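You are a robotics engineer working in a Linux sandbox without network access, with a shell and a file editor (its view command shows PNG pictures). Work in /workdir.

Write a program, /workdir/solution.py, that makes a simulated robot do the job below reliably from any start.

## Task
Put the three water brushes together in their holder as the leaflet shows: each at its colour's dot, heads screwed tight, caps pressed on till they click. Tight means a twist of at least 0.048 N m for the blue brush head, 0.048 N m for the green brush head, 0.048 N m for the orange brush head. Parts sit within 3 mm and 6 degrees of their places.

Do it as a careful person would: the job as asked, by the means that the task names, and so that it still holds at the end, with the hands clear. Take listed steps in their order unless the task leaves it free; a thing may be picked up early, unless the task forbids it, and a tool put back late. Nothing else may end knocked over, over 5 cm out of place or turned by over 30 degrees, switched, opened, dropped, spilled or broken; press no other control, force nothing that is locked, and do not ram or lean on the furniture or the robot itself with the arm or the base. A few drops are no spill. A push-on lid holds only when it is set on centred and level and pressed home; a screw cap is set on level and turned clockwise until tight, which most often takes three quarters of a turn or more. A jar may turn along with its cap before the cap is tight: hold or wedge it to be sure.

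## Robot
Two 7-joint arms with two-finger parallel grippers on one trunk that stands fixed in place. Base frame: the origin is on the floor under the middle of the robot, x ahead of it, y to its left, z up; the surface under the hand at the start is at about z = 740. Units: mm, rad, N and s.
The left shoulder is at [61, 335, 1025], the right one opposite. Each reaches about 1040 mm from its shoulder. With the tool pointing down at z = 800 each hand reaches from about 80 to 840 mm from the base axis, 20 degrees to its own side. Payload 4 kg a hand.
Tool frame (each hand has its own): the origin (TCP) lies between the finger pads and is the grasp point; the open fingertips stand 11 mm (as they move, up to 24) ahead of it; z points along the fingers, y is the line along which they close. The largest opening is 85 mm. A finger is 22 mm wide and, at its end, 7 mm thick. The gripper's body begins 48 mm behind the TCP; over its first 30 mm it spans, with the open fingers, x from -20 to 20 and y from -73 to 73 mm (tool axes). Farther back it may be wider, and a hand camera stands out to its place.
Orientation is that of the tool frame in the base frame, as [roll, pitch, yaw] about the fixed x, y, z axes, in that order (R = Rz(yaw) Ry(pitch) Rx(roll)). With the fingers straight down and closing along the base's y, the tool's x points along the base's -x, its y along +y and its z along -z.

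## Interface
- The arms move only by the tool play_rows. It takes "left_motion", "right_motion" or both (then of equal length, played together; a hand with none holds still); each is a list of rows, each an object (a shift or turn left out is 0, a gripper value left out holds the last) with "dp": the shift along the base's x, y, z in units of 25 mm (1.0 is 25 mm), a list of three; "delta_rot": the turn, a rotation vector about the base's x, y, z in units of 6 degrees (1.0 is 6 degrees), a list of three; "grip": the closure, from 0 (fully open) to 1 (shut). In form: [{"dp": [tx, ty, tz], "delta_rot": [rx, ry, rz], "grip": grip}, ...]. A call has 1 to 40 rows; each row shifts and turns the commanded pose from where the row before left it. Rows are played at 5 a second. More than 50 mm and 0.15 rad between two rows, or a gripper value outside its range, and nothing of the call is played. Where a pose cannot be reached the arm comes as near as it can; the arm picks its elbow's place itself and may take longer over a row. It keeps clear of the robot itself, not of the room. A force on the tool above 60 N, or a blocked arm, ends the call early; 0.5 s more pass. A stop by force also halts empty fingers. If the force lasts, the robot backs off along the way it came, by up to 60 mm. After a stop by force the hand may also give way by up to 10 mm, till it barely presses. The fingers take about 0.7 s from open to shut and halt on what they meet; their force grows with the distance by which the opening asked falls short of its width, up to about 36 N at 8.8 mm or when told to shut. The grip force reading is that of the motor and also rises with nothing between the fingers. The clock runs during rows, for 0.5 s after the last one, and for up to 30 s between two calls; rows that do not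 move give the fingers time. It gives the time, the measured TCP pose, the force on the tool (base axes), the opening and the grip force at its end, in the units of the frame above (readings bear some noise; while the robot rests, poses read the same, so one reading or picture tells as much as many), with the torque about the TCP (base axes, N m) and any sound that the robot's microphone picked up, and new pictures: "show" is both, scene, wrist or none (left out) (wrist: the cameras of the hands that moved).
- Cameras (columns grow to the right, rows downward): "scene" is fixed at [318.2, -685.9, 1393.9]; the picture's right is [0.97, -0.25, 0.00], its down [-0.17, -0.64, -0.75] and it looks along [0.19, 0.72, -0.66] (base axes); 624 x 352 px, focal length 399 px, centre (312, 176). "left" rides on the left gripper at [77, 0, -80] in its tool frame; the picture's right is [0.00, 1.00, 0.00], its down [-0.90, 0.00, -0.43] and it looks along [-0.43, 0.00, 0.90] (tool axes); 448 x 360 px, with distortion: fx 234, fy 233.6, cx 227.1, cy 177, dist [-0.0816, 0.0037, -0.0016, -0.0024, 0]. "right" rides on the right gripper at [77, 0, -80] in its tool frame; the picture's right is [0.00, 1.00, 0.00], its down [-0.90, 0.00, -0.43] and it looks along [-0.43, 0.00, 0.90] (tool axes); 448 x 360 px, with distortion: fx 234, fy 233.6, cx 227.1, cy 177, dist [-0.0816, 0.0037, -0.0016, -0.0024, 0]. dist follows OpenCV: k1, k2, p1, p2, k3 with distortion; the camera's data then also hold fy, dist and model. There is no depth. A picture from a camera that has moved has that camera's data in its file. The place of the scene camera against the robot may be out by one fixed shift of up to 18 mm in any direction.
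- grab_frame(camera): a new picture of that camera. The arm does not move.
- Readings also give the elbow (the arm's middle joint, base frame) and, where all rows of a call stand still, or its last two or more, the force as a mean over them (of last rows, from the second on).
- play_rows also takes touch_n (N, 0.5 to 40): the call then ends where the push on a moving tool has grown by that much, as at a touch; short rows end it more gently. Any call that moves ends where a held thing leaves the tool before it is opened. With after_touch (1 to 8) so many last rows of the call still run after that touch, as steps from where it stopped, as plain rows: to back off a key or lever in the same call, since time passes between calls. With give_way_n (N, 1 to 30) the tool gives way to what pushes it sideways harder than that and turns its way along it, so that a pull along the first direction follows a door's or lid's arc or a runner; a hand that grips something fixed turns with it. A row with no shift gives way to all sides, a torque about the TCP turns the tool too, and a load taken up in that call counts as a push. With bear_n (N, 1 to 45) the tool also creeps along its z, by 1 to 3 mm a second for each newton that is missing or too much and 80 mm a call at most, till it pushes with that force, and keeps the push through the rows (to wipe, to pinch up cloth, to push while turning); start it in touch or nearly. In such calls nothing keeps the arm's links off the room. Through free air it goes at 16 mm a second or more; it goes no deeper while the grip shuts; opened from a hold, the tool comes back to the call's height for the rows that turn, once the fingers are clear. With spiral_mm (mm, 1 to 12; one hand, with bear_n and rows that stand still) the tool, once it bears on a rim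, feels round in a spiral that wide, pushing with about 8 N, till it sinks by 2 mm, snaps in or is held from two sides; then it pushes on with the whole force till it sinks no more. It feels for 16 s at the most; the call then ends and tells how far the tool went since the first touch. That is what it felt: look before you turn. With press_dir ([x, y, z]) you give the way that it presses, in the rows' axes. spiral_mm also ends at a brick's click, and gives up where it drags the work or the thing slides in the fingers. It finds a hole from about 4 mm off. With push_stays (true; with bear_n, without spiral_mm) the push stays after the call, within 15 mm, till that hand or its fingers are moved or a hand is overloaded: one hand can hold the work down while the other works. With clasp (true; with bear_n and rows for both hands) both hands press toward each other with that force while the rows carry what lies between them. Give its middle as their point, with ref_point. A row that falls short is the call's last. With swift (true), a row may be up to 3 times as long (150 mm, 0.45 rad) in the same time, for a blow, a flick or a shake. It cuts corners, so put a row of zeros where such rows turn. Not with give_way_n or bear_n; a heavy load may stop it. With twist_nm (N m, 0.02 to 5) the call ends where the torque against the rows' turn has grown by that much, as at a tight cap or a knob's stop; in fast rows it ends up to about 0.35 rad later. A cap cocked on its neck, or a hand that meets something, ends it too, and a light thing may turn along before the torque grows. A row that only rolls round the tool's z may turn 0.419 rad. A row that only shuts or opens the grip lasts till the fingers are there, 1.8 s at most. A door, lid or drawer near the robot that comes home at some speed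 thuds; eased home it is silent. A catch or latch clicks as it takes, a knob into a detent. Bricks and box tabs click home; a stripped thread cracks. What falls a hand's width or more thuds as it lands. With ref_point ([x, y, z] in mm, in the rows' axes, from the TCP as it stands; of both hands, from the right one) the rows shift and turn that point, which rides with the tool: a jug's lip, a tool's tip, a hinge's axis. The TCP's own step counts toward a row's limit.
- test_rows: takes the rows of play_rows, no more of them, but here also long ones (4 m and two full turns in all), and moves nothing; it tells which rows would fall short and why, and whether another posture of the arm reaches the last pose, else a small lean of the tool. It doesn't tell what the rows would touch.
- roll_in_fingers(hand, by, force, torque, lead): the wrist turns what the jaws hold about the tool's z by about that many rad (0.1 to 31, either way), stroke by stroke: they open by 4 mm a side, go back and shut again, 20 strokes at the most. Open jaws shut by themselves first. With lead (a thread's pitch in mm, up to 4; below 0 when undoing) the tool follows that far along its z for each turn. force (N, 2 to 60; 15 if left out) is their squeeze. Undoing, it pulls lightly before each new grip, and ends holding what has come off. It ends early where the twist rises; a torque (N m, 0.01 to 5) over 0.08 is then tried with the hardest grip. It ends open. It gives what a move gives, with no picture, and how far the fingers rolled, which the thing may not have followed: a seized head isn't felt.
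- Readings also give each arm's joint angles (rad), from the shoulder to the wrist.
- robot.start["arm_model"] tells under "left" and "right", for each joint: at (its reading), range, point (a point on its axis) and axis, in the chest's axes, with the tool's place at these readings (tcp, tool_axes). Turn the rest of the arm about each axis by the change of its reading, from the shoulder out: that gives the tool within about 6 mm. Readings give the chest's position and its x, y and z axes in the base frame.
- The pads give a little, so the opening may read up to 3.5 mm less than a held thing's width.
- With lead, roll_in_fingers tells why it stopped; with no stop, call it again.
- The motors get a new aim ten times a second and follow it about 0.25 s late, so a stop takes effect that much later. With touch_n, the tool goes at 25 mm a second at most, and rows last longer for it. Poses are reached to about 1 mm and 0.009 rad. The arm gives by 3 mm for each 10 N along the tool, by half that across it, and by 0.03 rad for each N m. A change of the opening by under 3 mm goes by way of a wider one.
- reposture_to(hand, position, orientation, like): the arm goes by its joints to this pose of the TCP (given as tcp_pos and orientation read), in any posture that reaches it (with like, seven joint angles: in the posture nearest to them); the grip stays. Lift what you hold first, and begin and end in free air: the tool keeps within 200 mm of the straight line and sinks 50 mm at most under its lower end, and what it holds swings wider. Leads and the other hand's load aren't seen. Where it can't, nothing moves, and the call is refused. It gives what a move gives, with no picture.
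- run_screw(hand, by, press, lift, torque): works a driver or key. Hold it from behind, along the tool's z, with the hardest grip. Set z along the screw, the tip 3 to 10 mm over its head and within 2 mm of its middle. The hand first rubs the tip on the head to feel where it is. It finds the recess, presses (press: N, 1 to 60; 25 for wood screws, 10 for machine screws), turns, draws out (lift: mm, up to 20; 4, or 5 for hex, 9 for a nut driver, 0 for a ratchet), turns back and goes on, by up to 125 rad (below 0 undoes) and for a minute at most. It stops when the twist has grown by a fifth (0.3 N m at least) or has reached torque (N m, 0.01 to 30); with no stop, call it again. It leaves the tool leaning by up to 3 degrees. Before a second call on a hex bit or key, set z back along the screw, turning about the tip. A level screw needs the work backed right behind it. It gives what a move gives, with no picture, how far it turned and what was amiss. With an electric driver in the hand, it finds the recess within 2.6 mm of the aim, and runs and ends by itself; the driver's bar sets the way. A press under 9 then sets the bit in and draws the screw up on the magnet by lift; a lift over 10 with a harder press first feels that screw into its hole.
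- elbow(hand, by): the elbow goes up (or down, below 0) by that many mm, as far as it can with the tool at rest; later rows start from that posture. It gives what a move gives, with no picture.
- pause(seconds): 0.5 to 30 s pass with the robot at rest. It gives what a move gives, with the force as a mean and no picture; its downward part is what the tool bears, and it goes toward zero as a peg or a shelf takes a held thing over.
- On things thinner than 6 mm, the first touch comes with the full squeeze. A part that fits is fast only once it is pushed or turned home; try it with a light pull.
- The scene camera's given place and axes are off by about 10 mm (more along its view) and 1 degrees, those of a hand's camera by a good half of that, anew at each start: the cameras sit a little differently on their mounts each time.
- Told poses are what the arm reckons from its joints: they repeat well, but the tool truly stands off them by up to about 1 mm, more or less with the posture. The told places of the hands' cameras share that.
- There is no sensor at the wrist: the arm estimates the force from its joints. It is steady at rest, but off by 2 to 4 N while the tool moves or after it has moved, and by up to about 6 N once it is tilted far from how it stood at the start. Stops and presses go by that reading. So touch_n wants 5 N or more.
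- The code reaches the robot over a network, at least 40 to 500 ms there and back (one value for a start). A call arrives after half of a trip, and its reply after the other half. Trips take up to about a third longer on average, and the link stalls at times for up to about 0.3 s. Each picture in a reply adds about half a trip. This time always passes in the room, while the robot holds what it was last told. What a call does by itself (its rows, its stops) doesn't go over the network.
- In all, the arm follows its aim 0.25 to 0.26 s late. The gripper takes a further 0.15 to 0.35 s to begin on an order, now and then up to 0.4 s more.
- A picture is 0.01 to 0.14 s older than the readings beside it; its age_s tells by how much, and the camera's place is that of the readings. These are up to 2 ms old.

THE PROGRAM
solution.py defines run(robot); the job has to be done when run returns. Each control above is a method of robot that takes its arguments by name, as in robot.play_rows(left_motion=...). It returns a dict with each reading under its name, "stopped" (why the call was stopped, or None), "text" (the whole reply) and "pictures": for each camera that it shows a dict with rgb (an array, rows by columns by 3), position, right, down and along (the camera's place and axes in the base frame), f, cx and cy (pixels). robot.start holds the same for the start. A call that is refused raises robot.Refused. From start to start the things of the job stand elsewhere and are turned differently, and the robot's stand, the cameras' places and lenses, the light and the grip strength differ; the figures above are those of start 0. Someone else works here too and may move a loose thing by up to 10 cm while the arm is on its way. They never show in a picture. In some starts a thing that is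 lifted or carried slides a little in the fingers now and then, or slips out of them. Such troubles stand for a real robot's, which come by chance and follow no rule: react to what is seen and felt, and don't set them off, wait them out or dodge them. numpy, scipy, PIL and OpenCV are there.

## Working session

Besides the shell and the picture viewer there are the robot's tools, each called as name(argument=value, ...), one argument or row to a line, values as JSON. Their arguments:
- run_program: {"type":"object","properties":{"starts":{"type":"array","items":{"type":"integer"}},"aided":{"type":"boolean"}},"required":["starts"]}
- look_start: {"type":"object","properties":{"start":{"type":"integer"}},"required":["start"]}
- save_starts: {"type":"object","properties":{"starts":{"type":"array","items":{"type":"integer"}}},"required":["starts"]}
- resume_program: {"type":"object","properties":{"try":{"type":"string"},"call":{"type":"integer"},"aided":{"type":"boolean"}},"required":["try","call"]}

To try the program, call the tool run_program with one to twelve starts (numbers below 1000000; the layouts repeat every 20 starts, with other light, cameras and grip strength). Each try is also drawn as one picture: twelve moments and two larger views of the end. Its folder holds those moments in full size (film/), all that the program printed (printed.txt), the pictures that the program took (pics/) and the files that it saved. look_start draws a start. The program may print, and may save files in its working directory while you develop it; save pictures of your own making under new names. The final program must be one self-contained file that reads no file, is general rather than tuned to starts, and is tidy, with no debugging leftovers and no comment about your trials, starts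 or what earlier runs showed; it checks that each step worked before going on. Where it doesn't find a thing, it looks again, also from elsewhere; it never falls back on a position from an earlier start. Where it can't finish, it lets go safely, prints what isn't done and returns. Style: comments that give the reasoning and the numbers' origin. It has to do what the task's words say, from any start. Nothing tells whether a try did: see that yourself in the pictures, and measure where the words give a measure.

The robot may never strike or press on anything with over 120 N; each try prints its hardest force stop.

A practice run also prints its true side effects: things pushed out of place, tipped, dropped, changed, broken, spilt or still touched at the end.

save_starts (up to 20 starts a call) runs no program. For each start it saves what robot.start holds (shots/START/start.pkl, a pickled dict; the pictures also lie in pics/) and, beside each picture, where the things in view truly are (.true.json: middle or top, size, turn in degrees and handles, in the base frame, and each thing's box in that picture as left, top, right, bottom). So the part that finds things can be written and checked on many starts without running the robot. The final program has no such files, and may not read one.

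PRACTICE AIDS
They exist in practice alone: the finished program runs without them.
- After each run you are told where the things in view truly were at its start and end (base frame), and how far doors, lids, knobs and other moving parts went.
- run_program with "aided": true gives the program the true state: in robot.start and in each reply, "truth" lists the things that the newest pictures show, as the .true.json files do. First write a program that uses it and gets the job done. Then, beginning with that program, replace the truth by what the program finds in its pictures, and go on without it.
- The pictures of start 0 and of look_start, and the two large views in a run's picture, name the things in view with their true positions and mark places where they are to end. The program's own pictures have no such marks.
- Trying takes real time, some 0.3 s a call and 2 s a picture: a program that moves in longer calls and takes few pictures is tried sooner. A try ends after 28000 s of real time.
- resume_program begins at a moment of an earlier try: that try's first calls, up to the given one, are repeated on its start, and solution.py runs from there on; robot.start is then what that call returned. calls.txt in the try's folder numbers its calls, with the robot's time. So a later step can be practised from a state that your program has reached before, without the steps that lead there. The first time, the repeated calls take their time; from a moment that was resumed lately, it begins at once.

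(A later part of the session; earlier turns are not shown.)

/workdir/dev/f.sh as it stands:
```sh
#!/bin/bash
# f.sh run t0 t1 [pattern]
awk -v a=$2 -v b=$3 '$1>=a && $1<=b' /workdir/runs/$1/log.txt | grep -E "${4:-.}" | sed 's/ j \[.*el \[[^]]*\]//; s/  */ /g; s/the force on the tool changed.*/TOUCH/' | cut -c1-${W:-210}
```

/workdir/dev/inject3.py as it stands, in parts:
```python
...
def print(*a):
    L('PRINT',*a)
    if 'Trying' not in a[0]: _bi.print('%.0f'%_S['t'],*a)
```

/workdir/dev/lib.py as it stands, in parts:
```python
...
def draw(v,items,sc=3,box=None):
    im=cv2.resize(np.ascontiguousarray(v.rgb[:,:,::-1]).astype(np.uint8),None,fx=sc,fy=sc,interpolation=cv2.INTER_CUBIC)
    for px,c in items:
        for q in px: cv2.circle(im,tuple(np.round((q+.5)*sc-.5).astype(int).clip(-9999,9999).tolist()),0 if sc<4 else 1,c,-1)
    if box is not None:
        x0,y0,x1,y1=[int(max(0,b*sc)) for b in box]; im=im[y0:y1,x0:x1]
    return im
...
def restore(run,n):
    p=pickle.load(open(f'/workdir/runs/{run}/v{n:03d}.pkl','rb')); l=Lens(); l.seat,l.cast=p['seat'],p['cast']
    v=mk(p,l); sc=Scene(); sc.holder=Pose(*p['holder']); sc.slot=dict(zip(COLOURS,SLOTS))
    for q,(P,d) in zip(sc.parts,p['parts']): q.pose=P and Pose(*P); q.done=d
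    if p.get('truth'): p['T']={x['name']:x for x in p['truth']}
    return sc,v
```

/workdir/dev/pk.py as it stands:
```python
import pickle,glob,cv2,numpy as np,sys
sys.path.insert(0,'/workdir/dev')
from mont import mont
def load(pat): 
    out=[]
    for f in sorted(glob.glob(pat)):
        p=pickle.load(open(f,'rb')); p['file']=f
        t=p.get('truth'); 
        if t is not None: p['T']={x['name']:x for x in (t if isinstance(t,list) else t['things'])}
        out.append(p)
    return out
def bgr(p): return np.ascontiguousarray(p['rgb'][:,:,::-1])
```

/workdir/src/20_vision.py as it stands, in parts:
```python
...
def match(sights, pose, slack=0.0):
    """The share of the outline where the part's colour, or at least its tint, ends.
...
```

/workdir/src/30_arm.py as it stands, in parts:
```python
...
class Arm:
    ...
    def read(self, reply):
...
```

run_program(
  starts=[100,101,102,103,104,105,106,107,108,109,110,111],
)

```text
start 100: the program ran to its end; ended at 721 s after 369 calls; force stops 0; side effects: none; picture: runs/020_start100/film.png
truly, at the start (base frame, mm): blue brush barrel middle [514.0, 210.0, 764.0], turned -90.0 degrees; green brush barrel middle [514.0, 280.0, 764.0], turned -90.0 degrees; orange brush barrel middle [514.0, 140.0, 764.0], turned -90.0 degrees; blue brush head middle [425.0, -373.0, 784.0], turned 124.0 degrees; blue brush cap middle [480.0, -232.0, 779.0], turned -74.0 degrees; green brush head middle [465.0, -200.0, 784.0], turned -90.0 degrees; green brush cap middle [536.0, -347.0, 779.0], turned 142.0 degrees; orange brush head middle [441.0, -305.0, 784.0], turned 77.0 degrees; orange brush cap middle [642.0, -192.0, 779.0], turned 71.0 degrees; brush holder middle [535.0, -30.0,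 775.0], turned -90.0 degrees; drawing board middle [510.0, -30.0, 757.0], turned -90.0 degrees; blue painting shirt middle [801.0, -391.0, 778.0], its own corners (two of the hem, then the upper outer ends) [[778.0, -420.0, 745.0], [788.0, -362.0, 745.0], [769.0, -296.0, 745.0], [844.0, -441.0, 745.0]], the middle of its top edge [805.0, -356.0, 804.0], 18% lying open; washing basket middle [795.0, -380.0, 770.0], turned -90.0 degrees
truly, at the end (base frame, mm): blue brush barrel middle [536.0, 30.0, 815.0], turned -90.0 degrees; green brush barrel middle [536.0, -30.0, 815.0], turned -90.0 degrees; orange brush barrel middle [536.0, -89.0, 815.0], turned -91.0 degrees; blue brush head middle [536.0, 30.0, 882.0], turned -174.0 degrees; blue brush cap middle [536.0, 30.0, 895.0], turned -77.0 degrees; green brush head middle [536.0, -30.0, 882.0], turned -119.0 degrees; green brush cap middle [536.0, -30.0, 895.0], turned 152.0 degrees; orange brush head middle [536.0, -89.0, 882.0], turned 163.0 degrees; orange brush cap middle [536.0, -89.0, 895.0], turned 76.0 degrees; brush holder middle [535.0, -30.0, 775.0], turned -90.0 degrees; drawing board middle [510.0, -30.0, 757.0], turned -90.0 degrees; water brush leaflet middle [813.0, -35.0, 873.0], turned -90.0 degrees
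721 All three brushes are put together.

start 101: the program ran to its end; ended at 751 s after 369 calls; force stops 0; side effects: none; picture: runs/020_start101/film.png
truly, at the start (base frame, mm): blue brush barrel middle [464.0, 160.0, 764.0], turned -90.0 degrees; green brush barrel middle [464.0, 230.0, 764.0], turned -90.0 degrees; orange brush barrel middle [464.0, 90.0, 764.0], turned -90.0 degrees; blue brush head middle [370.0, -367.0, 784.0], turned -143.0 degrees; blue brush cap middle [463.0, -329.0, 779.0], turned 23.0 degrees; green brush head middle [343.0, -194.0, 784.0], turned -151.0 degrees; green brush cap middle [400.0, -398.0, 779.0], turned 79.0 degrees; orange brush head middle [351.0, -298.0, 784.0], turned 131.0 degrees; orange brush cap middle [510.0, -280.0, 779.0], turned 14.0 degrees; brush holder middle [485.0, -80.0, 775.0], turned -90.0 degrees; drawing board middle [460.0, -80.0, 757.0], turned -90.0 degrees; water brush leaflet middle [755.0, -80.0, 873.0], turned -90.0 degrees
truly, at the end (base frame, mm): blue brush barrel middle [486.0, -20.0, 815.0], turned -90.0 degrees; green brush barrel middle [486.0, -80.0, 815.0], turned -90.0 degrees; orange brush barrel middle [485.0, -140.0, 815.0], turned -91.0 degrees; blue brush head middle [486.0, -20.0, 882.0], turned -78.0 degrees; blue brush cap middle [486.0, -20.0, 895.0], turned 22.0 degrees; green brush head middle [486.0, -80.0, 882.0], turned -147.0 degrees; green brush cap middle [486.0, -80.0, 895.0], turned 74.0 degrees; orange brush head middle [485.0, -140.0, 882.0], turned 179.0 degrees; orange brush cap middle [485.0, -140.0, 895.0], turned 15.0 degrees; brush holder middle [485.0, -80.0, 775.0], turned -90.0 degrees; drawing board middle [460.0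, -80.0, 757.0], turned -90.0 degrees; water brush leaflet middle [755.0, -80.0, 873.0], turned -90.0 degrees
751 All three brushes are put together.

start 102: the program ran to its end; ended at 871 s after 429 calls; force stops 0; side effects: none; picture: runs/020_start102/film.png
truly, at the start (base frame, mm): blue brush barrel middle [514.0, 210.0, 764.0], turned -90.0 degrees; green brush barrel middle [514.0, 280.0, 764.0], turned -90.0 degrees; orange brush barrel middle [514.0, 140.0, 764.0], turned -90.0 degrees; blue brush head middle [514.0, -287.0, 784.0], turned 135.0 degrees; blue brush cap middle [646.0, -262.0, 779.0], turned -65.0 degrees; green brush head middle [465.0, -147.0, 784.0], turned 124.0 degrees; green brush cap middle [571.0, -401.0, 779.0], turned 60.0 degrees; orange brush head middle [428.0, -267.0, 784.0], turned 157.0 degrees; orange brush cap middle [603.0, -224.0, 779.0], turned -152.0 degrees; brush holder middle [535.0, -30.0, 775.0], turned -90.0 degrees; drawing board middle [510.0, -30.0, 757.0], turned -90.0 degrees
truly, at the end (base frame, mm): blue brush barrel middle [536.0, 31.0, 815.0], turned -91.0 degrees; green brush barrel middle [536.0, -29.0, 815.0], turned -90.0 degrees; orange brush barrel middle [536.0, -90.0, 815.0], turned -90.0 degrees; blue brush head middle [536.0, 31.0, 882.0], turned 138.0 degrees; blue brush cap middle [536.0, 31.0, 895.0], turned -59.0 degrees; green brush head middle [536.0, -29.0, 882.0], turned 125.0 degrees; green brush cap middle [536.0, -29.0, 895.0], turned 64.0 degrees; orange brush head middle [536.0, -90.0, 882.0], turned -162.0 degrees; orange brush cap middle [536.0, -90.0, 895.0], turned -152.0 degrees; brush holder middle [536.0, -29.0, 775.0], turned -90.0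 degrees; drawing board middle [510.0, -30.0, 757.0], turned -90.0 degrees; water brush leaflet middle [802.0, -31.0, 873.0], turned -92.0 degrees
166 Trying again: no way to the seat of the green barrel was found.
871 All three brushes are put together.

start 103: the program ran to its end; ended at 1044 s after 554 calls; force stops 0; side effects: none; picture: runs/020_start103/film.png
truly, at the start (base frame, mm): blue brush barrel middle [464.0, 260.0, 764.0], turned -90.0 degrees; green brush barrel middle [464.0, 330.0, 764.0], turned -90.0 degrees; orange brush barrel middle [464.0, 190.0, 764.0], turned -90.0 degrees; blue brush head middle [384.0, -352.0, 784.0], turned 115.0 degrees; blue brush cap middle [553.0, -206.0, 779.0], turned -77.0 degrees; green brush head middle [366.0, -161.0, 784.0], turned -17.0 degrees; green brush cap middle [537.0, -335.0, 779.0], turned -121.0 degrees; orange brush head middle [443.0, -272.0, 784.0], turned 95.0 degrees; orange brush cap middle [566.0, -125.0, 779.0], turned -136.0 degrees; brush holder middle [485.0, 20.0, 775.0], turned -90.0 degrees; drawing board middle [460.0, 20.0, 757.0], turned -90.0 degrees; blue painting shirt middle [751.0, -341.0, 778.0], its own corners (two of the hem, then the upper outer ends) [[728.0, -371.0, 745.0], [738.0, -312.0, 745.0], [719.0, -246.0, 745.0], [794.0, -391.0, 745.0]], the middle of its top edge [755.0, -306.0, 804.0], 18% lying open; washing basket middle [745.0, -330.0, 770.0], turned -90.0 degrees; water brush leaflet middle [771.0, 24.0, 873.0], turned -90.0 degrees
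truly, at the end (base frame, mm): blue brush barrel middle [486.0, 81.0, 815.0], turned -91.0 degrees; green brush barrel middle [485.0, 21.0, 815.0], turned -90.0 degrees; orange brush barrel middle [484.0, -39.0, 815.0], turned -90.0 degrees; blue brush head middle [486.0, 81.0, 882.0], turned 109.0 degrees; blue brush cap middle [486.0, 81.0, 895.0], turned -72.0 degrees; green brush head middle [485.0, 21.0, 882.0], turned 78.0 degrees; green brush cap middle [485.0, 21.0, 895.0], turned -119.0 degrees; orange brush head middle [484.0, -39.0, 882.0], turned 99.0 degrees; orange brush cap middle [655.0, -173.0, 747.0], turned -162.0 degrees; brush holder middle [485.0, 21.0, 775.0], turned -90.0 degrees; drawing board middle [460.0, 20.0, 757.0], turned -90.0 degrees; water brush leaflet middle [771.0, 24.0, 873.0], turned -90.0 degrees
662 Trying again: the orange cap slipped out of the fingers.
683 Trying again: no grip on the orange cap was found.
702 Trying again: no grip on the orange cap was found.
718 Trying again: no grip on the orange cap was found.
733 Trying again: no grip on the orange cap was found.
749 Trying again: no grip on the orange cap was found.
764 Trying again: no grip on the orange cap was found.
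779 Trying again: no grip on the orange cap was found.
795 Trying again: no grip on the orange cap was found.
810 Trying again: no grip on the orange cap was found.
898 Trying again: no grip on the orange cap was found.
913 Trying again: no grip on the orange cap was found.
932 Trying again: no grip on the orange cap was found.
948 Trying again: no grip on the orange cap was found.
963 Trying again: no grip on the orange cap was found.
978 Trying again: no grip on the orange cap was found.
994 Trying again: no grip on the orange cap was found.
1009 Trying again: no grip on the orange cap was found.
1025 Trying again: no grip on the orange cap was found.
1040 Trying again: no grip on the orange cap was found.
1044 Not done: orange cap.

start 104: the program ran to its end; ended at 804 s after 421 calls; force stops 0; side effects: none; picture: runs/020_start104/film.png
truly, at the start (base frame, mm): blue brush barrel middle [414.0, 310.0, 764.0], turned -90.0 degrees; green brush barrel middle [414.0, 380.0, 764.0], turned -90.0 degrees; orange brush barrel middle [414.0, 240.0, 764.0], turned -90.0 degrees; blue brush head middle [278.0, -263.0, 784.0], turned -61.0 degrees; blue brush cap middle [428.0, -160.0, 779.0], turned -109.0 degrees; green brush head middle [370.0, -123.0, 784.0], turned -134.0 degrees; green brush cap middle [475.0, -299.0, 779.0], turned -177.0 degrees; orange brush head middle [318.0, -243.0, 784.0], turned -138.0 degrees; orange brush cap middle [487.0, -72.0, 779.0], turned -56.0 degrees; brush holder middle [435.0, 70.0, 775.0], turned -90.0 degrees; blue painting shirt middle [701.0, -291.0, 778.0], its own corners (two of the hem, then the upper outer ends) [[678.0, -321.0, 745.0], [688.0, -262.0, 745.0], [668.0, -196.0, 745.0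], [744.0, -341.0, 745.0]], the middle of its top edge [705.0, -256.0, 804.0], 18% lying open; washing basket middle [695.0, -280.0, 770.0], turned -90.0 degrees; drawing board middle [410.0, 70.0, 757.0], turned -90.0 degrees; water brush leaflet middle [707.0, 64.0, 873.0], turned -90.0 degrees; yellow painting shirt middle [689.0, 431.0, 778.0], its own corners (two of the hem, then the upper outer ends) [[712.0, 461.0, 745.0], [702.0, 403.0, 745.0], [721.0, 337.0, 745.0], [646.0, 482.0, 745.0]], the middle of its top edge [685.0, 396.0, 804.0], 17% lying open; washing basket middle [695.0, 420.0, 770.0], turned -90.0 degrees
truly, at the end (base frame, mm): blue brush barrel middle [436.0, 131.0, 815.0], turned 90.0 degrees; green brush barrel middle [436.0, 71.0, 815.0], turned -90.0 degrees; orange brush barrel middle [436.0, 10.0, 815.0], turned -91.0 degrees; blue brush head middle [436.0, 131.0, 882.0], turned -62.0 degrees; blue brush cap middle [436.0, 131.0, 895.0], turned -107.0 degrees; green brush head middle [436.0, 71.0, 882.0], turned -142.0 degrees; green brush cap middle [436.0, 71.0, 895.0], turned -177.0 degrees; orange brush head middle [436.0, 10.0, 882.0], turned -150.0 degrees; orange brush cap middle [436.0, 10.0, 895.0], turned -61.0 degrees; brush holder middle [435.0, 71.0, 775.0], turned -90.0 degrees; drawing board middle [410.0, 70.0, 757.0], turned -90.0 degrees; water brush leaflet middle [707.0, 64.0, 873.0], turned -90.0 degrees; yellow painting shirt middle [689.0, 431.0, 778.0], its own corners (two of the hem, then the upper outer ends) [[712.0, 461.0, 745.0], [702.0, 403.0, 745.0], [721.0, 337.0, 745.0], [646.0, 482.0, 745.0]], the middle of its top edge [685.0, 396.0, 804.0], 17% lying open; washing basket middle [695.0, 420.0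, 770.0], turned -90.0 degrees
195 Trying again: no way to the seat of the blue barrel was found.
804 All three brushes are put together.

start 105: the program ran to its end; ended at 743 s after 383 calls; force stops 0; side effects: none; picture: runs/020_start105/film.png
truly, at the start (base frame, mm): blue brush barrel middle [414.0, 210.0, 764.0], turned -90.0 degrees; green brush barrel middle [414.0, 280.0, 764.0], turned -90.0 degrees; orange brush barrel middle [414.0, 140.0, 764.0], turned -90.0 degrees; blue brush head middle [362.0, -386.0, 784.0], turned 97.0 degrees; blue brush cap middle [490.0, -299.0, 779.0], turned 127.0 degrees; green brush head middle [381.0, -165.0, 784.0], turned 152.0 degrees; green brush cap middle [398.0, -418.0, 761.0], turned 48.0 degrees; orange brush head middle [326.0, -288.0, 784.0], turned -102.0 degrees; orange brush cap middle [511.0, -210.0, 779.0], turned 104.0 degrees; brush holder middle [435.0, -30.0, 775.0], turned -90.0 degrees; drawing board middle [410.0, -30.0, 757.0], turned -90.0 degrees; blue painting shirt middle [701.0, -391.0, 778.0], its own corners (two of the hem, then the upper outer ends) [[678.0, -421.0, 745.0], [688.0, -362.0, 745.0], [669.0, -296.0, 745.0], [744.0, -441.0, 745.0]], the middle of its top edge [705.0, -356.0, 804.0], 18% lying open; washing basket middle [695.0, -380.0, 770.0], turned -90.0 degrees; water brush leaflet middle [728.0, -31.0, 873.0], turned -92.0 degrees
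truly, at the end (base frame, mm): blue brush barrel middle [435.0, 31.0, 815.0], turned -90.0 degrees; green brush barrel middle [435.0, -29.0, 815.0], turned -90.0 degrees; orange brush barrel middle [435.0, -89.0, 815.0], turned -91.0 degrees; blue brush head middle [435.0, 31.0, 882.0], turned 171.0 degrees; blue brush cap middle [435.0, 31.0, 895.0], turned 126.0 degrees; green brush head middle [435.0, -29.0, 882.0], turned 153.0 degrees; green brush cap middle [435.0, -29.0, 895.0], turned 52.0 degrees; orange brush head middle [435.0, -89.0, 882.0], turned -29.0 degrees; orange brush cap middle [435.0, -89.0, 895.0], turned 109.0 degrees; brush holder middle [435.0, -29.0, 775.0], turned -90.0 degrees; drawing board middle [410.0, -30.0, 757.0], turned -90.0 degrees; water brush leaflet middle [728.0, -31.0, 873.0], turned -92.0 degrees; yellow painting shirt middle [689.0, 331.0, 778.0], its own corners (two of the hem, then the upper outer ends) [[712.0, 361.0, 745.0], [702.0, 303.0, 745.0], [721.0, 237.0, 745.0], [646.0, 382.0, 745.0]], the middle of its top edge [685.0, 296.0, 804.0], 17% lying open; washing basket middle [695.0, 320.0, 770.0], turned -90.0 degrees
743 All three brushes are put together.

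start 106: the program ran to its end; ended at 729 s after 373 calls; force stops 0; side effects: none; picture: runs/020_start106/film.png
truly, at the start (base frame, mm): blue brush barrel middle [464.0, 210.0, 764.0], turned -90.0 degrees; green brush barrel middle [464.0, 280.0, 764.0], turned -90.0 degrees; orange brush barrel middle [464.0, 140.0, 764.0], turned -90.0 degrees; blue brush head middle [371.0, -326.0, 784.0], turned 177.0 degrees; blue brush cap middle [515.0, -270.0, 779.0], turned -90.0 degrees; green brush head middle [367.0, -178.0, 784.0], turned -89.0 degrees; green brush cap middle [489.0, -437.0, 761.0], turned 141.0 degrees; orange brush head middle [470.0, -276.0, 784.0], turned 41.0 degrees; orange brush cap middle [559.0, -199.0, 779.0], turned -45.0 degrees; brush holder middle [485.0, -30.0, 775.0], turned -90.0 degrees; water brush leaflet middle [748.0, -27.0, 873.0], turned -90.0 degrees; drawing board middle [460.0, -30.0, 757.0], turned -90.0 degrees; blue painting shirt middle [751.0, -391.0, 778.0], its own corners (two of the hem, then the upper outer ends) [[728.0, -421.0, 745.0], [738.0, -362.0, 745.0], [719.0, -296.0, 745.0], [794.0, -441.0, 745.0]], the middle of its top edge [755.0, -356.0, 804.0], 18% lying open; washing basket middle [745.0, -380.0, 770.0], turned -90.0 degrees; yellow painting shirt middle [739.0, 331.0, 778.0], its own corners (two of the hem, then the upper outer ends) [[762.0, 361.0, 745.0], [752.0, 303.0, 745.0], [771.0, 237.0, 745.0], [696.0, 382.0, 745.0]], the middle of its top edge [735.0, 296.0, 804.0], 17% lying open
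truly, at the end (base frame, mm): blue brush barrel middle [486.0, 31.0, 815.0], turned -91.0 degrees; green brush barrel middle [486.0, -29.0, 815.0], turned -90.0 degrees; orange brush barrel middle [485.0, -89.0, 815.0], turned -90.0 degrees; blue brush head middle [486.0, 31.0, 882.0], turned -177.0 degrees; blue brush cap middle [486.0, 31.0, 895.0], turned -83.0 degrees; green brush head middle [486.0, -29.0, 882.0], turned -70.0 degrees; green brush cap middle [486.0, -29.0, 895.0], turned 146.0 degrees; orange brush head middle [485.0, -89.0, 882.0], turned 56.0 degrees; orange brush cap middle [485.0, -89.0, 895.0], turned -41.0 degrees; brush holder middle [485.0, -29.0, 775.0], turned -90.0 degrees; drawing board middle [460.0, -30.0, 757.0], turned -90.0 degrees; water brush leaflet middle [748.0, -27.0, 873.0], turned -90.0 degrees
729 All three brushes are put together.

start 107: the program ran to its end; ended at 781 s after 403 calls; force stops 0; side effects: none; picture: runs/020_start107/film.png
truly, at the start (base frame, mm): blue brush barrel middle [514.0, 210.0, 764.0], turned -90.0 degrees; green brush barrel middle [514.0, 280.0, 764.0], turned -90.0 degrees; orange brush barrel middle [514.0, 140.0, 764.0], turned -90.0 degrees; blue brush head middle [387.0, -301.0, 784.0], turned -95.0 degrees; blue brush cap middle [610.0, -225.0, 779.0], turned -88.0 degrees; green brush head middle [478.0, -98.0, 784.0], turned -128.0 degrees; green brush cap middle [500.0, -285.0, 779.0], turned 69.0 degrees; orange brush head middle [431.0, -227.0, 784.0], turned -161.0 degrees; orange brush cap middle [638.0, -194.0, 779.0], turned 22.0 degrees; brush holder middle [535.0, -30.0, 775.0], turned -90.0 degrees; drawing board middle [510.0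, -30.0, 757.0], turned -90.0 degrees
truly, at the end (base frame, mm): blue brush barrel middle [535.0, 31.0, 815.0], turned -90.0 degrees; green brush barrel middle [535.0, -29.0, 815.0], turned -91.0 degrees; orange brush barrel middle [536.0, -89.0, 815.0], turned -90.0 degrees; blue brush head middle [535.0, 31.0, 882.0], turned -18.0 degrees; blue brush cap middle [535.0, 31.0, 895.0], turned -90.0 degrees; green brush head middle [535.0, -29.0, 882.0], turned -56.0 degrees; green brush cap middle [535.0, -29.0, 895.0], turned 76.0 degrees; orange brush head middle [536.0, -89.0, 882.0], turned -121.0 degrees; orange brush cap middle [536.0, -89.0, 895.0], turned 18.0 degrees; brush holder middle [535.0, -29.0, 775.0], turned -90.0 degrees; drawing board middle [510.0, -30.0, 757.0], turned -90.0 degrees; water brush leaflet middle [816.0, -31.0, 873.0], turned -89.0 degrees
781 All three brushes are put together.

start 108: the program ran to its end; ended at 719 s after 381 calls; force stops 0; side effects: none; picture: runs/020_start108/film.png
truly, at the start (base frame, mm): blue brush barrel middle [464.0, 160.0, 764.0], turned -90.0 degrees; green brush barrel middle [464.0, 230.0, 764.0], turned -90.0 degrees; orange brush barrel middle [464.0, 90.0, 764.0], turned -90.0 degrees; blue brush head middle [354.0, -375.0, 784.0], turned -142.0 degrees; blue brush cap middle [483.0, -344.0, 779.0], turned 21.0 degrees; green brush head middle [427.0, -144.0, 784.0], turned -154.0 degrees; green brush cap middle [560.0, -380.0, 779.0], turned -105.0 degrees; orange brush head middle [379.0, -273.0, 784.0], turned -9.0 degrees; orange brush cap middle [487.0, -229.0, 779.0], turned -179.0 degrees; brush holder middle [485.0, -80.0, 775.0], turned -90.0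 degrees; drawing board middle [460.0, -80.0, 757.0], turned -90.0 degrees; water brush leaflet middle [755.0, -80.0, 873.0], turned -90.0 degrees; yellow painting shirt middle [739.0, 281.0, 778.0], its own corners (two of the hem, then the upper outer ends) [[762.0, 311.0, 745.0], [752.0, 253.0, 745.0], [772.0, 187.0, 745.0], [696.0, 332.0, 745.0]], the middle of its top edge [735.0, 246.0, 804.0], 17% lying open; washing basket middle [745.0, 270.0, 770.0], turned -90.0 degrees
truly, at the end (base frame, mm): blue brush barrel middle [486.0, -19.0, 815.0], turned -90.0 degrees; green brush barrel middle [486.0, -79.0, 815.0], turned -90.0 degrees; orange brush barrel middle [486.0, -139.0, 815.0], turned -91.0 degrees; blue brush head middle [486.0, -19.0, 882.0], turned -121.0 degrees; blue brush cap middle [486.0, -19.0, 895.0], turned 16.0 degrees; green brush head middle [486.0, -79.0, 882.0], turned -107.0 degrees; green brush cap middle [486.0, -79.0, 895.0], turned -109.0 degrees; orange brush head middle [486.0, -139.0, 882.0], turned 46.0 degrees; orange brush cap middle [486.0, -139.0, 895.0], turned 171.0 degrees; brush holder middle [486.0, -79.0, 775.0], turned -90.0 degrees; drawing board middle [460.0, -80.0, 757.0], turned -90.0 degrees; water brush leaflet middle [755.0, -80.0, 873.0], turned -90.0 degrees
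719 All three brushes are put together.

start 109: the program ran to its end; ended at 769 s after 409 calls; force stops 0; side effects: none; picture: runs/020_start109/film.png
truly, at the start (base frame, mm): blue brush barrel middle [465.0, 310.0, 764.0], turned -90.0 degrees; green brush barrel middle [465.0, 380.0, 764.0], turned -90.0 degrees; orange brush barrel middle [465.0, 240.0, 764.0], turned -90.0 degrees; blue brush head middle [329.0, -216.0, 784.0], turned 7.0 degrees; blue brush cap middle [515.0, -170.0, 779.0], turned -90.0 degrees; green brush head middle [361.0, -6.0, 784.0], turned 109.0 degrees; green brush cap middle [434.0, -263.0, 779.0], turned -66.0 degrees; orange brush head middle [318.0, -120.0, 784.0], turned 105.0 degrees; orange brush cap middle [452.0, -102.0, 779.0], turned 162.0 degrees; brush holder middle [485.0, 70.0, 775.0], turned -90.0 degrees; blue painting shirt middle [750.0, -291.0, 778.0], its own corners (two of the hem, then the upper outer ends) [[728.0, -321.0, 745.0], [738.0, -263.0, 745.0], [718.0, -196.0, 745.0], [794.0, -341.0, 745.0]], the middle of its top edge [755.0, -256.0, 804.0], 18% lying open; washing basket middle [745.0, -280.0, 770.0], turned -90.0 degrees; drawing board middle [460.0, 70.0, 757.0], turned -90.0 degrees; water brush leaflet middle [755.0, 70.0, 873.0], turned -90.0 degrees
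truly, at the end (base frame, mm): blue brush barrel middle [486.0, 130.0, 815.0], turned -91.0 degrees; green brush barrel middle [485.0, 70.0, 815.0], turned -90.0 degrees; orange brush barrel middle [484.0, 9.0, 815.0], turned -90.0 degrees; blue brush head middle [486.0, 130.0, 882.0], turned 9.0 degrees; blue brush cap middle [486.0, 130.0, 895.0], turned -94.0 degrees; green brush head middle [485.0, 70.0, 882.0], turned 107.0 degrees; green brush cap middle [485.0, 70.0, 895.0], turned -57.0 degrees; orange brush head middle [484.0, 9.0, 882.0], turned 174.0 degrees; orange brush cap middle [484.0, 9.0, 895.0], turned 157.0 degrees; brush holder middle [485.0, 70.0, 775.0], turned -90.0 degrees; drawing board middle [460.0, 70.0, 757.0], turned -90.0 degrees; water brush leaflet middle [755.0, 70.0, 873.0], turned -90.0 degrees
769 All three brushes are put together.

start 110: the program ran to its end; ended at 806 s after 385 calls; force stops 0; side effects: none; picture: runs/020_start110/film.png
truly, at the start (base frame, mm): blue brush barrel middle [415.0, 360.0, 764.0], turned -90.0 degrees; green brush barrel middle [415.0, 430.0, 764.0], turned -90.0 degrees; orange brush barrel middle [415.0, 290.0, 764.0], turned -90.0 degrees; blue brush head middle [283.0, -137.0, 784.0], turned -65.0 degrees; blue brush cap middle [410.0, -52.0, 779.0], turned -79.0 degrees; green brush head middle [339.0, 35.0, 784.0], turned 135.0 degrees; green brush cap middle [419.0, -150.0, 779.0], turned 147.0 degrees; orange brush head middle [279.0, -30.0, 784.0], turned -91.0 degrees; orange brush cap middle [488.0, -2.0, 779.0], turned 16.0 degrees; brush holder middle [435.0, 120.0, 775.0], turned -90.0 degrees; drawing board middle [410.0, 120.0, 757.0],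 turned -90.0 degrees; blue painting shirt middle [700.0, -241.0, 778.0], its own corners (two of the hem, then the upper outer ends) [[678.0, -271.0, 745.0], [688.0, -213.0, 745.0], [668.0, -146.0, 745.0], [744.0, -291.0, 745.0]], the middle of its top edge [705.0, -206.0, 804.0], 18% lying open; washing basket middle [695.0, -230.0, 770.0], turned -90.0 degrees; water brush leaflet middle [721.0, 122.0, 873.0], turned -88.0 degrees; yellow painting shirt middle [690.0, 481.0, 778.0], its own corners (two of the hem, then the upper outer ends) [[712.0, 511.0, 745.0], [702.0, 453.0, 745.0], [722.0, 386.0, 745.0], [646.0, 531.0, 745.0]], the middle of its top edge [685.0, 446.0, 804.0], 17% lying open; washing basket middle [695.0, 470.0, 770.0], turned -90.0 degrees
truly, at the end (base frame, mm): blue brush barrel middle [435.0, 180.0, 815.0], turned 90.0 degrees; green brush barrel middle [436.0, 119.0, 815.0], turned 89.0 degrees; orange brush barrel middle [436.0, 60.0, 815.0], turned -91.0 degrees; blue brush head middle [435.0, 180.0, 882.0], turned -65.0 degrees; blue brush cap middle [435.0, 180.0, 895.0], turned -76.0 degrees; green brush head middle [436.0, 119.0, 882.0], turned -154.0 degrees; green brush cap middle [436.0, 119.0, 895.0], turned 146.0 degrees; orange brush head middle [436.0, 60.0, 882.0], turned -100.0 degrees; orange brush cap middle [436.0, 60.0, 895.0], turned 24.0 degrees; brush holder middle [436.0, 120.0, 775.0], turned -90.0 degrees; drawing board middle [410.0, 120.0, 757.0], turned -90.0 degrees; water brush leaflet middle [721.0, 122.0, 873.0], turned -88.0 degrees
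806 All three brushes are put together.

start 111: the program ran to its end; ended at 735 s after 378 calls; force stops 0; side effects: none; picture: runs/020_start111/film.png
truly, at the start (base frame, mm): blue brush barrel middle [414.0, 360.0, 764.0], turned -90.0 degrees; green brush barrel middle [414.0, 430.0, 764.0], turned -90.0 degrees; orange brush barrel middle [414.0, 290.0, 764.0], turned -90.0 degrees; blue brush head middle [408.0, -221.0, 784.0], turned 153.0 degrees; blue brush cap middle [517.0, -143.0, 779.0], turned 78.0 degrees; green brush head middle [406.0, -44.0, 784.0], turned -26.0 degrees; green brush cap middle [474.0, -247.0, 779.0], turned 46.0 degrees; orange brush head middle [307.0, -107.0, 784.0], turned 3.0 degrees; orange brush cap middle [534.0, -87.0, 779.0], turned 28.0 degrees; brush holder middle [435.0, 120.0, 775.0], turned -90.0 degrees; drawing board middle [410.0, 120.0, 757.0], turned -90.0 degrees; water brush leaflet middle [705.0, 120.0, 873.0], turned -90.0 degrees; blue painting shirt middle [701.0, -241.0, 778.0], its own corners (two of the hem, then the upper outer ends) [[678.0, -271.0, 745.0], [688.0, -212.0, 745.0], [668.0, -146.0, 745.0], [744.0, -291.0, 745.0]], the middle of its top edge [705.0, -206.0, 804.0], 18% lying open; washing basket middle [695.0, -230.0, 770.0], turned -90.0 degrees; yellow painting shirt middle [689.0, 481.0, 778.0], its own corners (two of the hem, then the upper outer ends) [[712.0, 511.0, 745.0], [702.0, 453.0, 745.0], [721.0, 387.0, 745.0], [646.0, 532.0, 745.0]], the middle of its top edge [685.0, 446.0, 804.0], 17% lying open; washing basket middle [695.0, 470.0, 770.0], turned -90.0 degrees
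truly, at the end (base frame, mm): blue brush barrel middle [436.0, 181.0, 815.0], turned 89.0 degrees; green brush barrel middle [436.0, 121.0, 815.0], turned 89.0 degrees; orange brush barrel middle [435.0, 60.0, 815.0], turned -91.0 degrees; blue brush head middle [436.0, 181.0, 882.0], turned 154.0 degrees; blue brush cap middle [436.0, 181.0, 895.0], turned 80.0 degrees; green brush head middle [436.0, 121.0, 882.0], turned 27.0 degrees; green brush cap middle [436.0, 121.0, 895.0], turned 46.0 degrees; orange brush head middle [435.0, 60.0, 882.0], turned -6.0 degrees; orange brush cap middle [435.0, 60.0, 895.0], turned 31.0 degrees; brush holder middle [435.0, 121.0, 775.0], turned -90.0 degrees; drawing board middle [410.0, 120.0, 757.0], turned -90.0 degrees; water brush leaflet middle [705.0, 120.0, 873.0], turned -90.0 degrees; yellow painting shirt middle [689.0, 481.0, 778.0], its own corners (two of the hem, then the upper outer ends) [[712.0, 511.0, 745.0], [702.0, 453.0, 745.0], [721.0, 387.0, 745.0], [646.0, 532.0, 745.0]], the middle of its top edge [685.0, 446.0, 804.0], 17% lying open; washing basket middle [695.0, 470.0, 770.0], turned -90.0 degrees
735 All three brushes are put together.
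```

```bash
cd /workdir; W=170 dev/f.sh 020_start103 652 705 'SEARCH|PRINT|approach|mount|LOOK|\. r|NOREACH' | head -30; cat > dev/t24.py <<'E'
exec(open('/workdir/dev/lib.py').read())
import re
ims=[]
for run,t in (('020_start103',702),('019_start82',1300),('019_start95',1330)):
    ns=[int(m.group(2)) for l in open(f'runs/{run}/log.txt') if (m:=re.match(r'\s*([\d.]+)\s+LOOK (\d+)',l)) and float(m.group(1))<t]
    print(run,ns[-1]); ims.append(np.vstack([draw(restore(run,n)[1],[],1) for n in ns[-2:]]))
cv2.imwrite('pics/a.png',np.hstack(ims))
E
python3 dev/t24.py
```

```text
 654.0 . r [ 565.6 -125.5 792.7 195.2 0.3] w 30.0 F [-3.5, 0.5, -2.0]
 654.0 LOOK 42
 655.6 . r [ 567. -125.3 789.1 194.7 -0.2] w 30.0 F [-3.2, -0.2, -1.6]
 656.7 . r [ 567. -125.5 789.3 195.1 0.2] w 30.0 F [-4.2, 1.1, -1.3]
 657.8 . r [ 566.8 -125.5 788.8 195.1 0.2] w 30.0 F [-4.0, 1.1, -1.6]
 659.2 . r [ 566.9 -125.5 788.9 195.1 0.2] w 14.0 F [-3.6, 1.2, -1.8]
 659.2 mount right 
 662.5 . r [483.7 -40.6 969. 187.9 -0.1] w 0.0 F [-1.6, 1.1, -2.2] heard: thud stopped in row 10 (right hand): the held thing left the tool; the commanded pose is now the
 662.5 PRINT Trying again: the orange cap slipped out of the fingers.
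 664.5 . r [483.7 -40.6 968.9 187.9 -0.1] w 85.1 F [-1.4, 1.2, -2.3]
 666.0 . r [555.4 14.5 925.5 169.2 -12.1] w 85.1 F [-2.4, 1.0, -2.5]
 666.0 LOOK 43
 666.0 SEARCH orange cap [v43] None None
 669.5 . r [385.5 2.3 927. 119.4 -12. ] w 85.1 F [-2.4, -0.3, -2.5]
 670.3 . r [385.5 2.3 926.9 119.4 -12. ] w 85.1 F [-2.6, -0.1, -2.3]
 670.3 LOOK 44
 670.3 SEARCH orange cap [v43,v44] None None
 673.8 . r [ 533.2 -191.9 925.8 87.8 -11.8] w 85.1 F [-3.2, 1.1, -1.1]
 673.8 LOOK 45
 673.8 SEARCH orange cap [v43,v44,v45] (array([ 655.4, -172.3, 745.7]), 90, '0.91') None
 677.2 . r [ 532.7 -192.1 1074.6 87.8 -11.8] w 85.1 F [-2.1, 1.3, -3.2]
 683.3 . r [ 456.9 -254.4 1074.9 202.9 -0. ] w 85.1 F [-1.8, 0.6, -2.3]
 683.3 PRINT Trying again: no grip on the orange cap was found.
 686.1 . r [ 494.7 19.2 1000.9 179.8 -10.1] w 85.1 F [-2.2, 0.9, -1.3]
 686.1 LOOK 46
 689.6 . r [ 567.9 -179.4 938.3 94.7 -11.9] w 85.1 F [-3.7, 1.7, -1.1]
 690.9 . r [ 579.1 -211.7 927.2 80.8 -11.8] w 85.1 F [-1.5, 0.3, -0.6]
 690.9 LOOK 47
 692.5 . r [ 533.5 -191.5 926.2 88.1 -12.2] w 85.1 F [-3.4, 0.0, -0.9]
 692.5 LOOK 48
020_start103 48
019_start82 116
019_start95 120
```

View /workdir/pics/a.png

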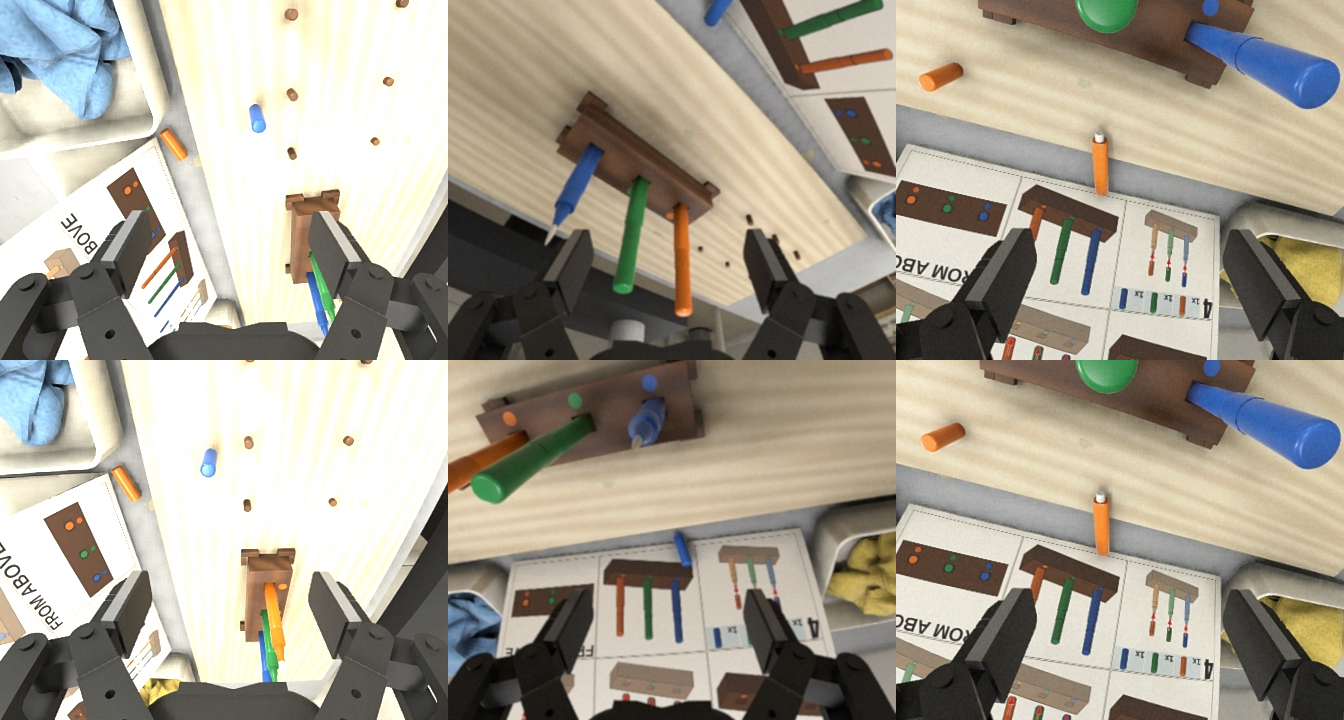

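```bash
cd /workdir; cat > dev/t25.py <<'E'
exec(open('/workdir/dev/lib.py').read())
import json,collections
seen=collections.defaultdict(set); ex={}
def add(t):
    h=[x for x in t if x['name']=='brush holder']
    if not h: return
    for x in t:
        if 'basket' in x['name'] or 'leaflet' in x['name']:
            seen[x['name']].add(tuple(int(round(a)) for a in (np.array(x['centre'])-h[0]['centre'])[:2])+(int(x['yaw']),)); ex[x['name']]=x
for f in glob.glob('shots/*/pics/*.true.json'):
    t=json.load(open(f)); add(t if isinstance(t,list) else t['things'])
for f in glob.glob('runs/01[6789]_*/v0[0-9][05].pkl'):
    t=pickle.load(open(f,'rb')).get('truth')
    if t: add(t)
for k,v in seen.items():
    a=np.array(sorted(v)); print(k,ex[k]); print(a.min(0),a.max(0),sorted(set(a[:,0].tolist())),sorted(set(np.abs(a[:,1]).tolist())))
E
python3 dev/t25.py; W=200 dev/f.sh 020_start102 140 170 'approach|NOREACH|PRINT|mount|put_down'; awk '$1>=164 && $1<=167' runs/020_start102/log.txt | grep '\. l' | tail -1 | sed 's/  */ /g'; W=200 dev/f.sh 020_start104 175 200 'approach|NOREACH|PRINT|mount|put_down'
```

```text
water brush leaflet {'name': 'water brush leaflet', 'centre': [816.0, -31.0, 873.0], 'size': [420.0, 193.0, 265.0], 'yaw': -89.0, 'tilt': 0, 'foot_top_z': [740.0, 1005.0]}
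[262  -7 -93] [320   6 -88] [262, 263, 266, 267, 268, 269, 270, 271, 272, 273, 275, 276, 277, 278, 280, 281, 282, 284, 285, 286, 287, 293, 294, 295, 303, 319, 320] [0, 1, 2, 3, 4, 5, 6, 7]
washing basket {'name': 'washing basket', 'centre': [795.0, -380.0, 770.0], 'size': [236.0, 204.0, 60.0], 'yaw': -90.0, 'tilt': 0, 'foot_top_z': [740.0, 800.0]}
[ 259 -351  -90] [277 353 -90] [259, 260, 261, 277] [347, 349, 350, 351, 353]
 145.6 approach Plan(1.12 left [532.7 280.5 784.8 0.1 40. ] 30.0 mount [515.5 -29.5 831.4 -0.1 -50. ]) green barrel 
 166.1 mount left 
 166.1 NOREACH [[531.7 281.2 941.4 0.2 39.8],[514.6 -29.5 941.4 -0.1 -50.2],[514.6 -29.5 886.9 -0.1 -50.2],[514.6 -29.5 830.9 -0.1 -50.2]]
 166.1 NOREACH [[531.7 281.2 941.4 0.2 39.8],[514.6 -29.5 941.4 359.9 -50.2],[514.6 -29.5 886.9 359.9 -50.2],[514.6 -29.5 830.9 359.9 -50.2]]
 166.1 PRINT Trying again: no way to the seat of the green barrel was found.
 166.1 put_down left [stand,lay] 
 166.1 . l [531.7 281.2 785.8 0.2 39.8] w 16.1 F [-0.9, 0.1, -0.3] j [-5, 73, -28, 48, 18, 103, 164] el [458, 374, 1153]
 194.9 mount left 
 194.9 NOREACH [[431. 309.6 940.7 0.2 40.1],[456.8 129.4 940.7 179.8 -49.9],[456.8 129.4 886.7 179.8 -49.9],[456.8 129.4 830.7 179.8 -49.9]]
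 194.9 NOREACH [[431. 309.6 940.7 0.2 40.1],[ 456.8 129.4 940.7 -180.2 -49.9],[ 456.8 129.4 886.7 -180.2 -49.9],[ 456.8 129.4 830.7 -180.2 -49.9]]
 194.9 PRINT Trying again: no way to the seat of the blue barrel was found.
 194.9 put_down left [stand,lay] 
```

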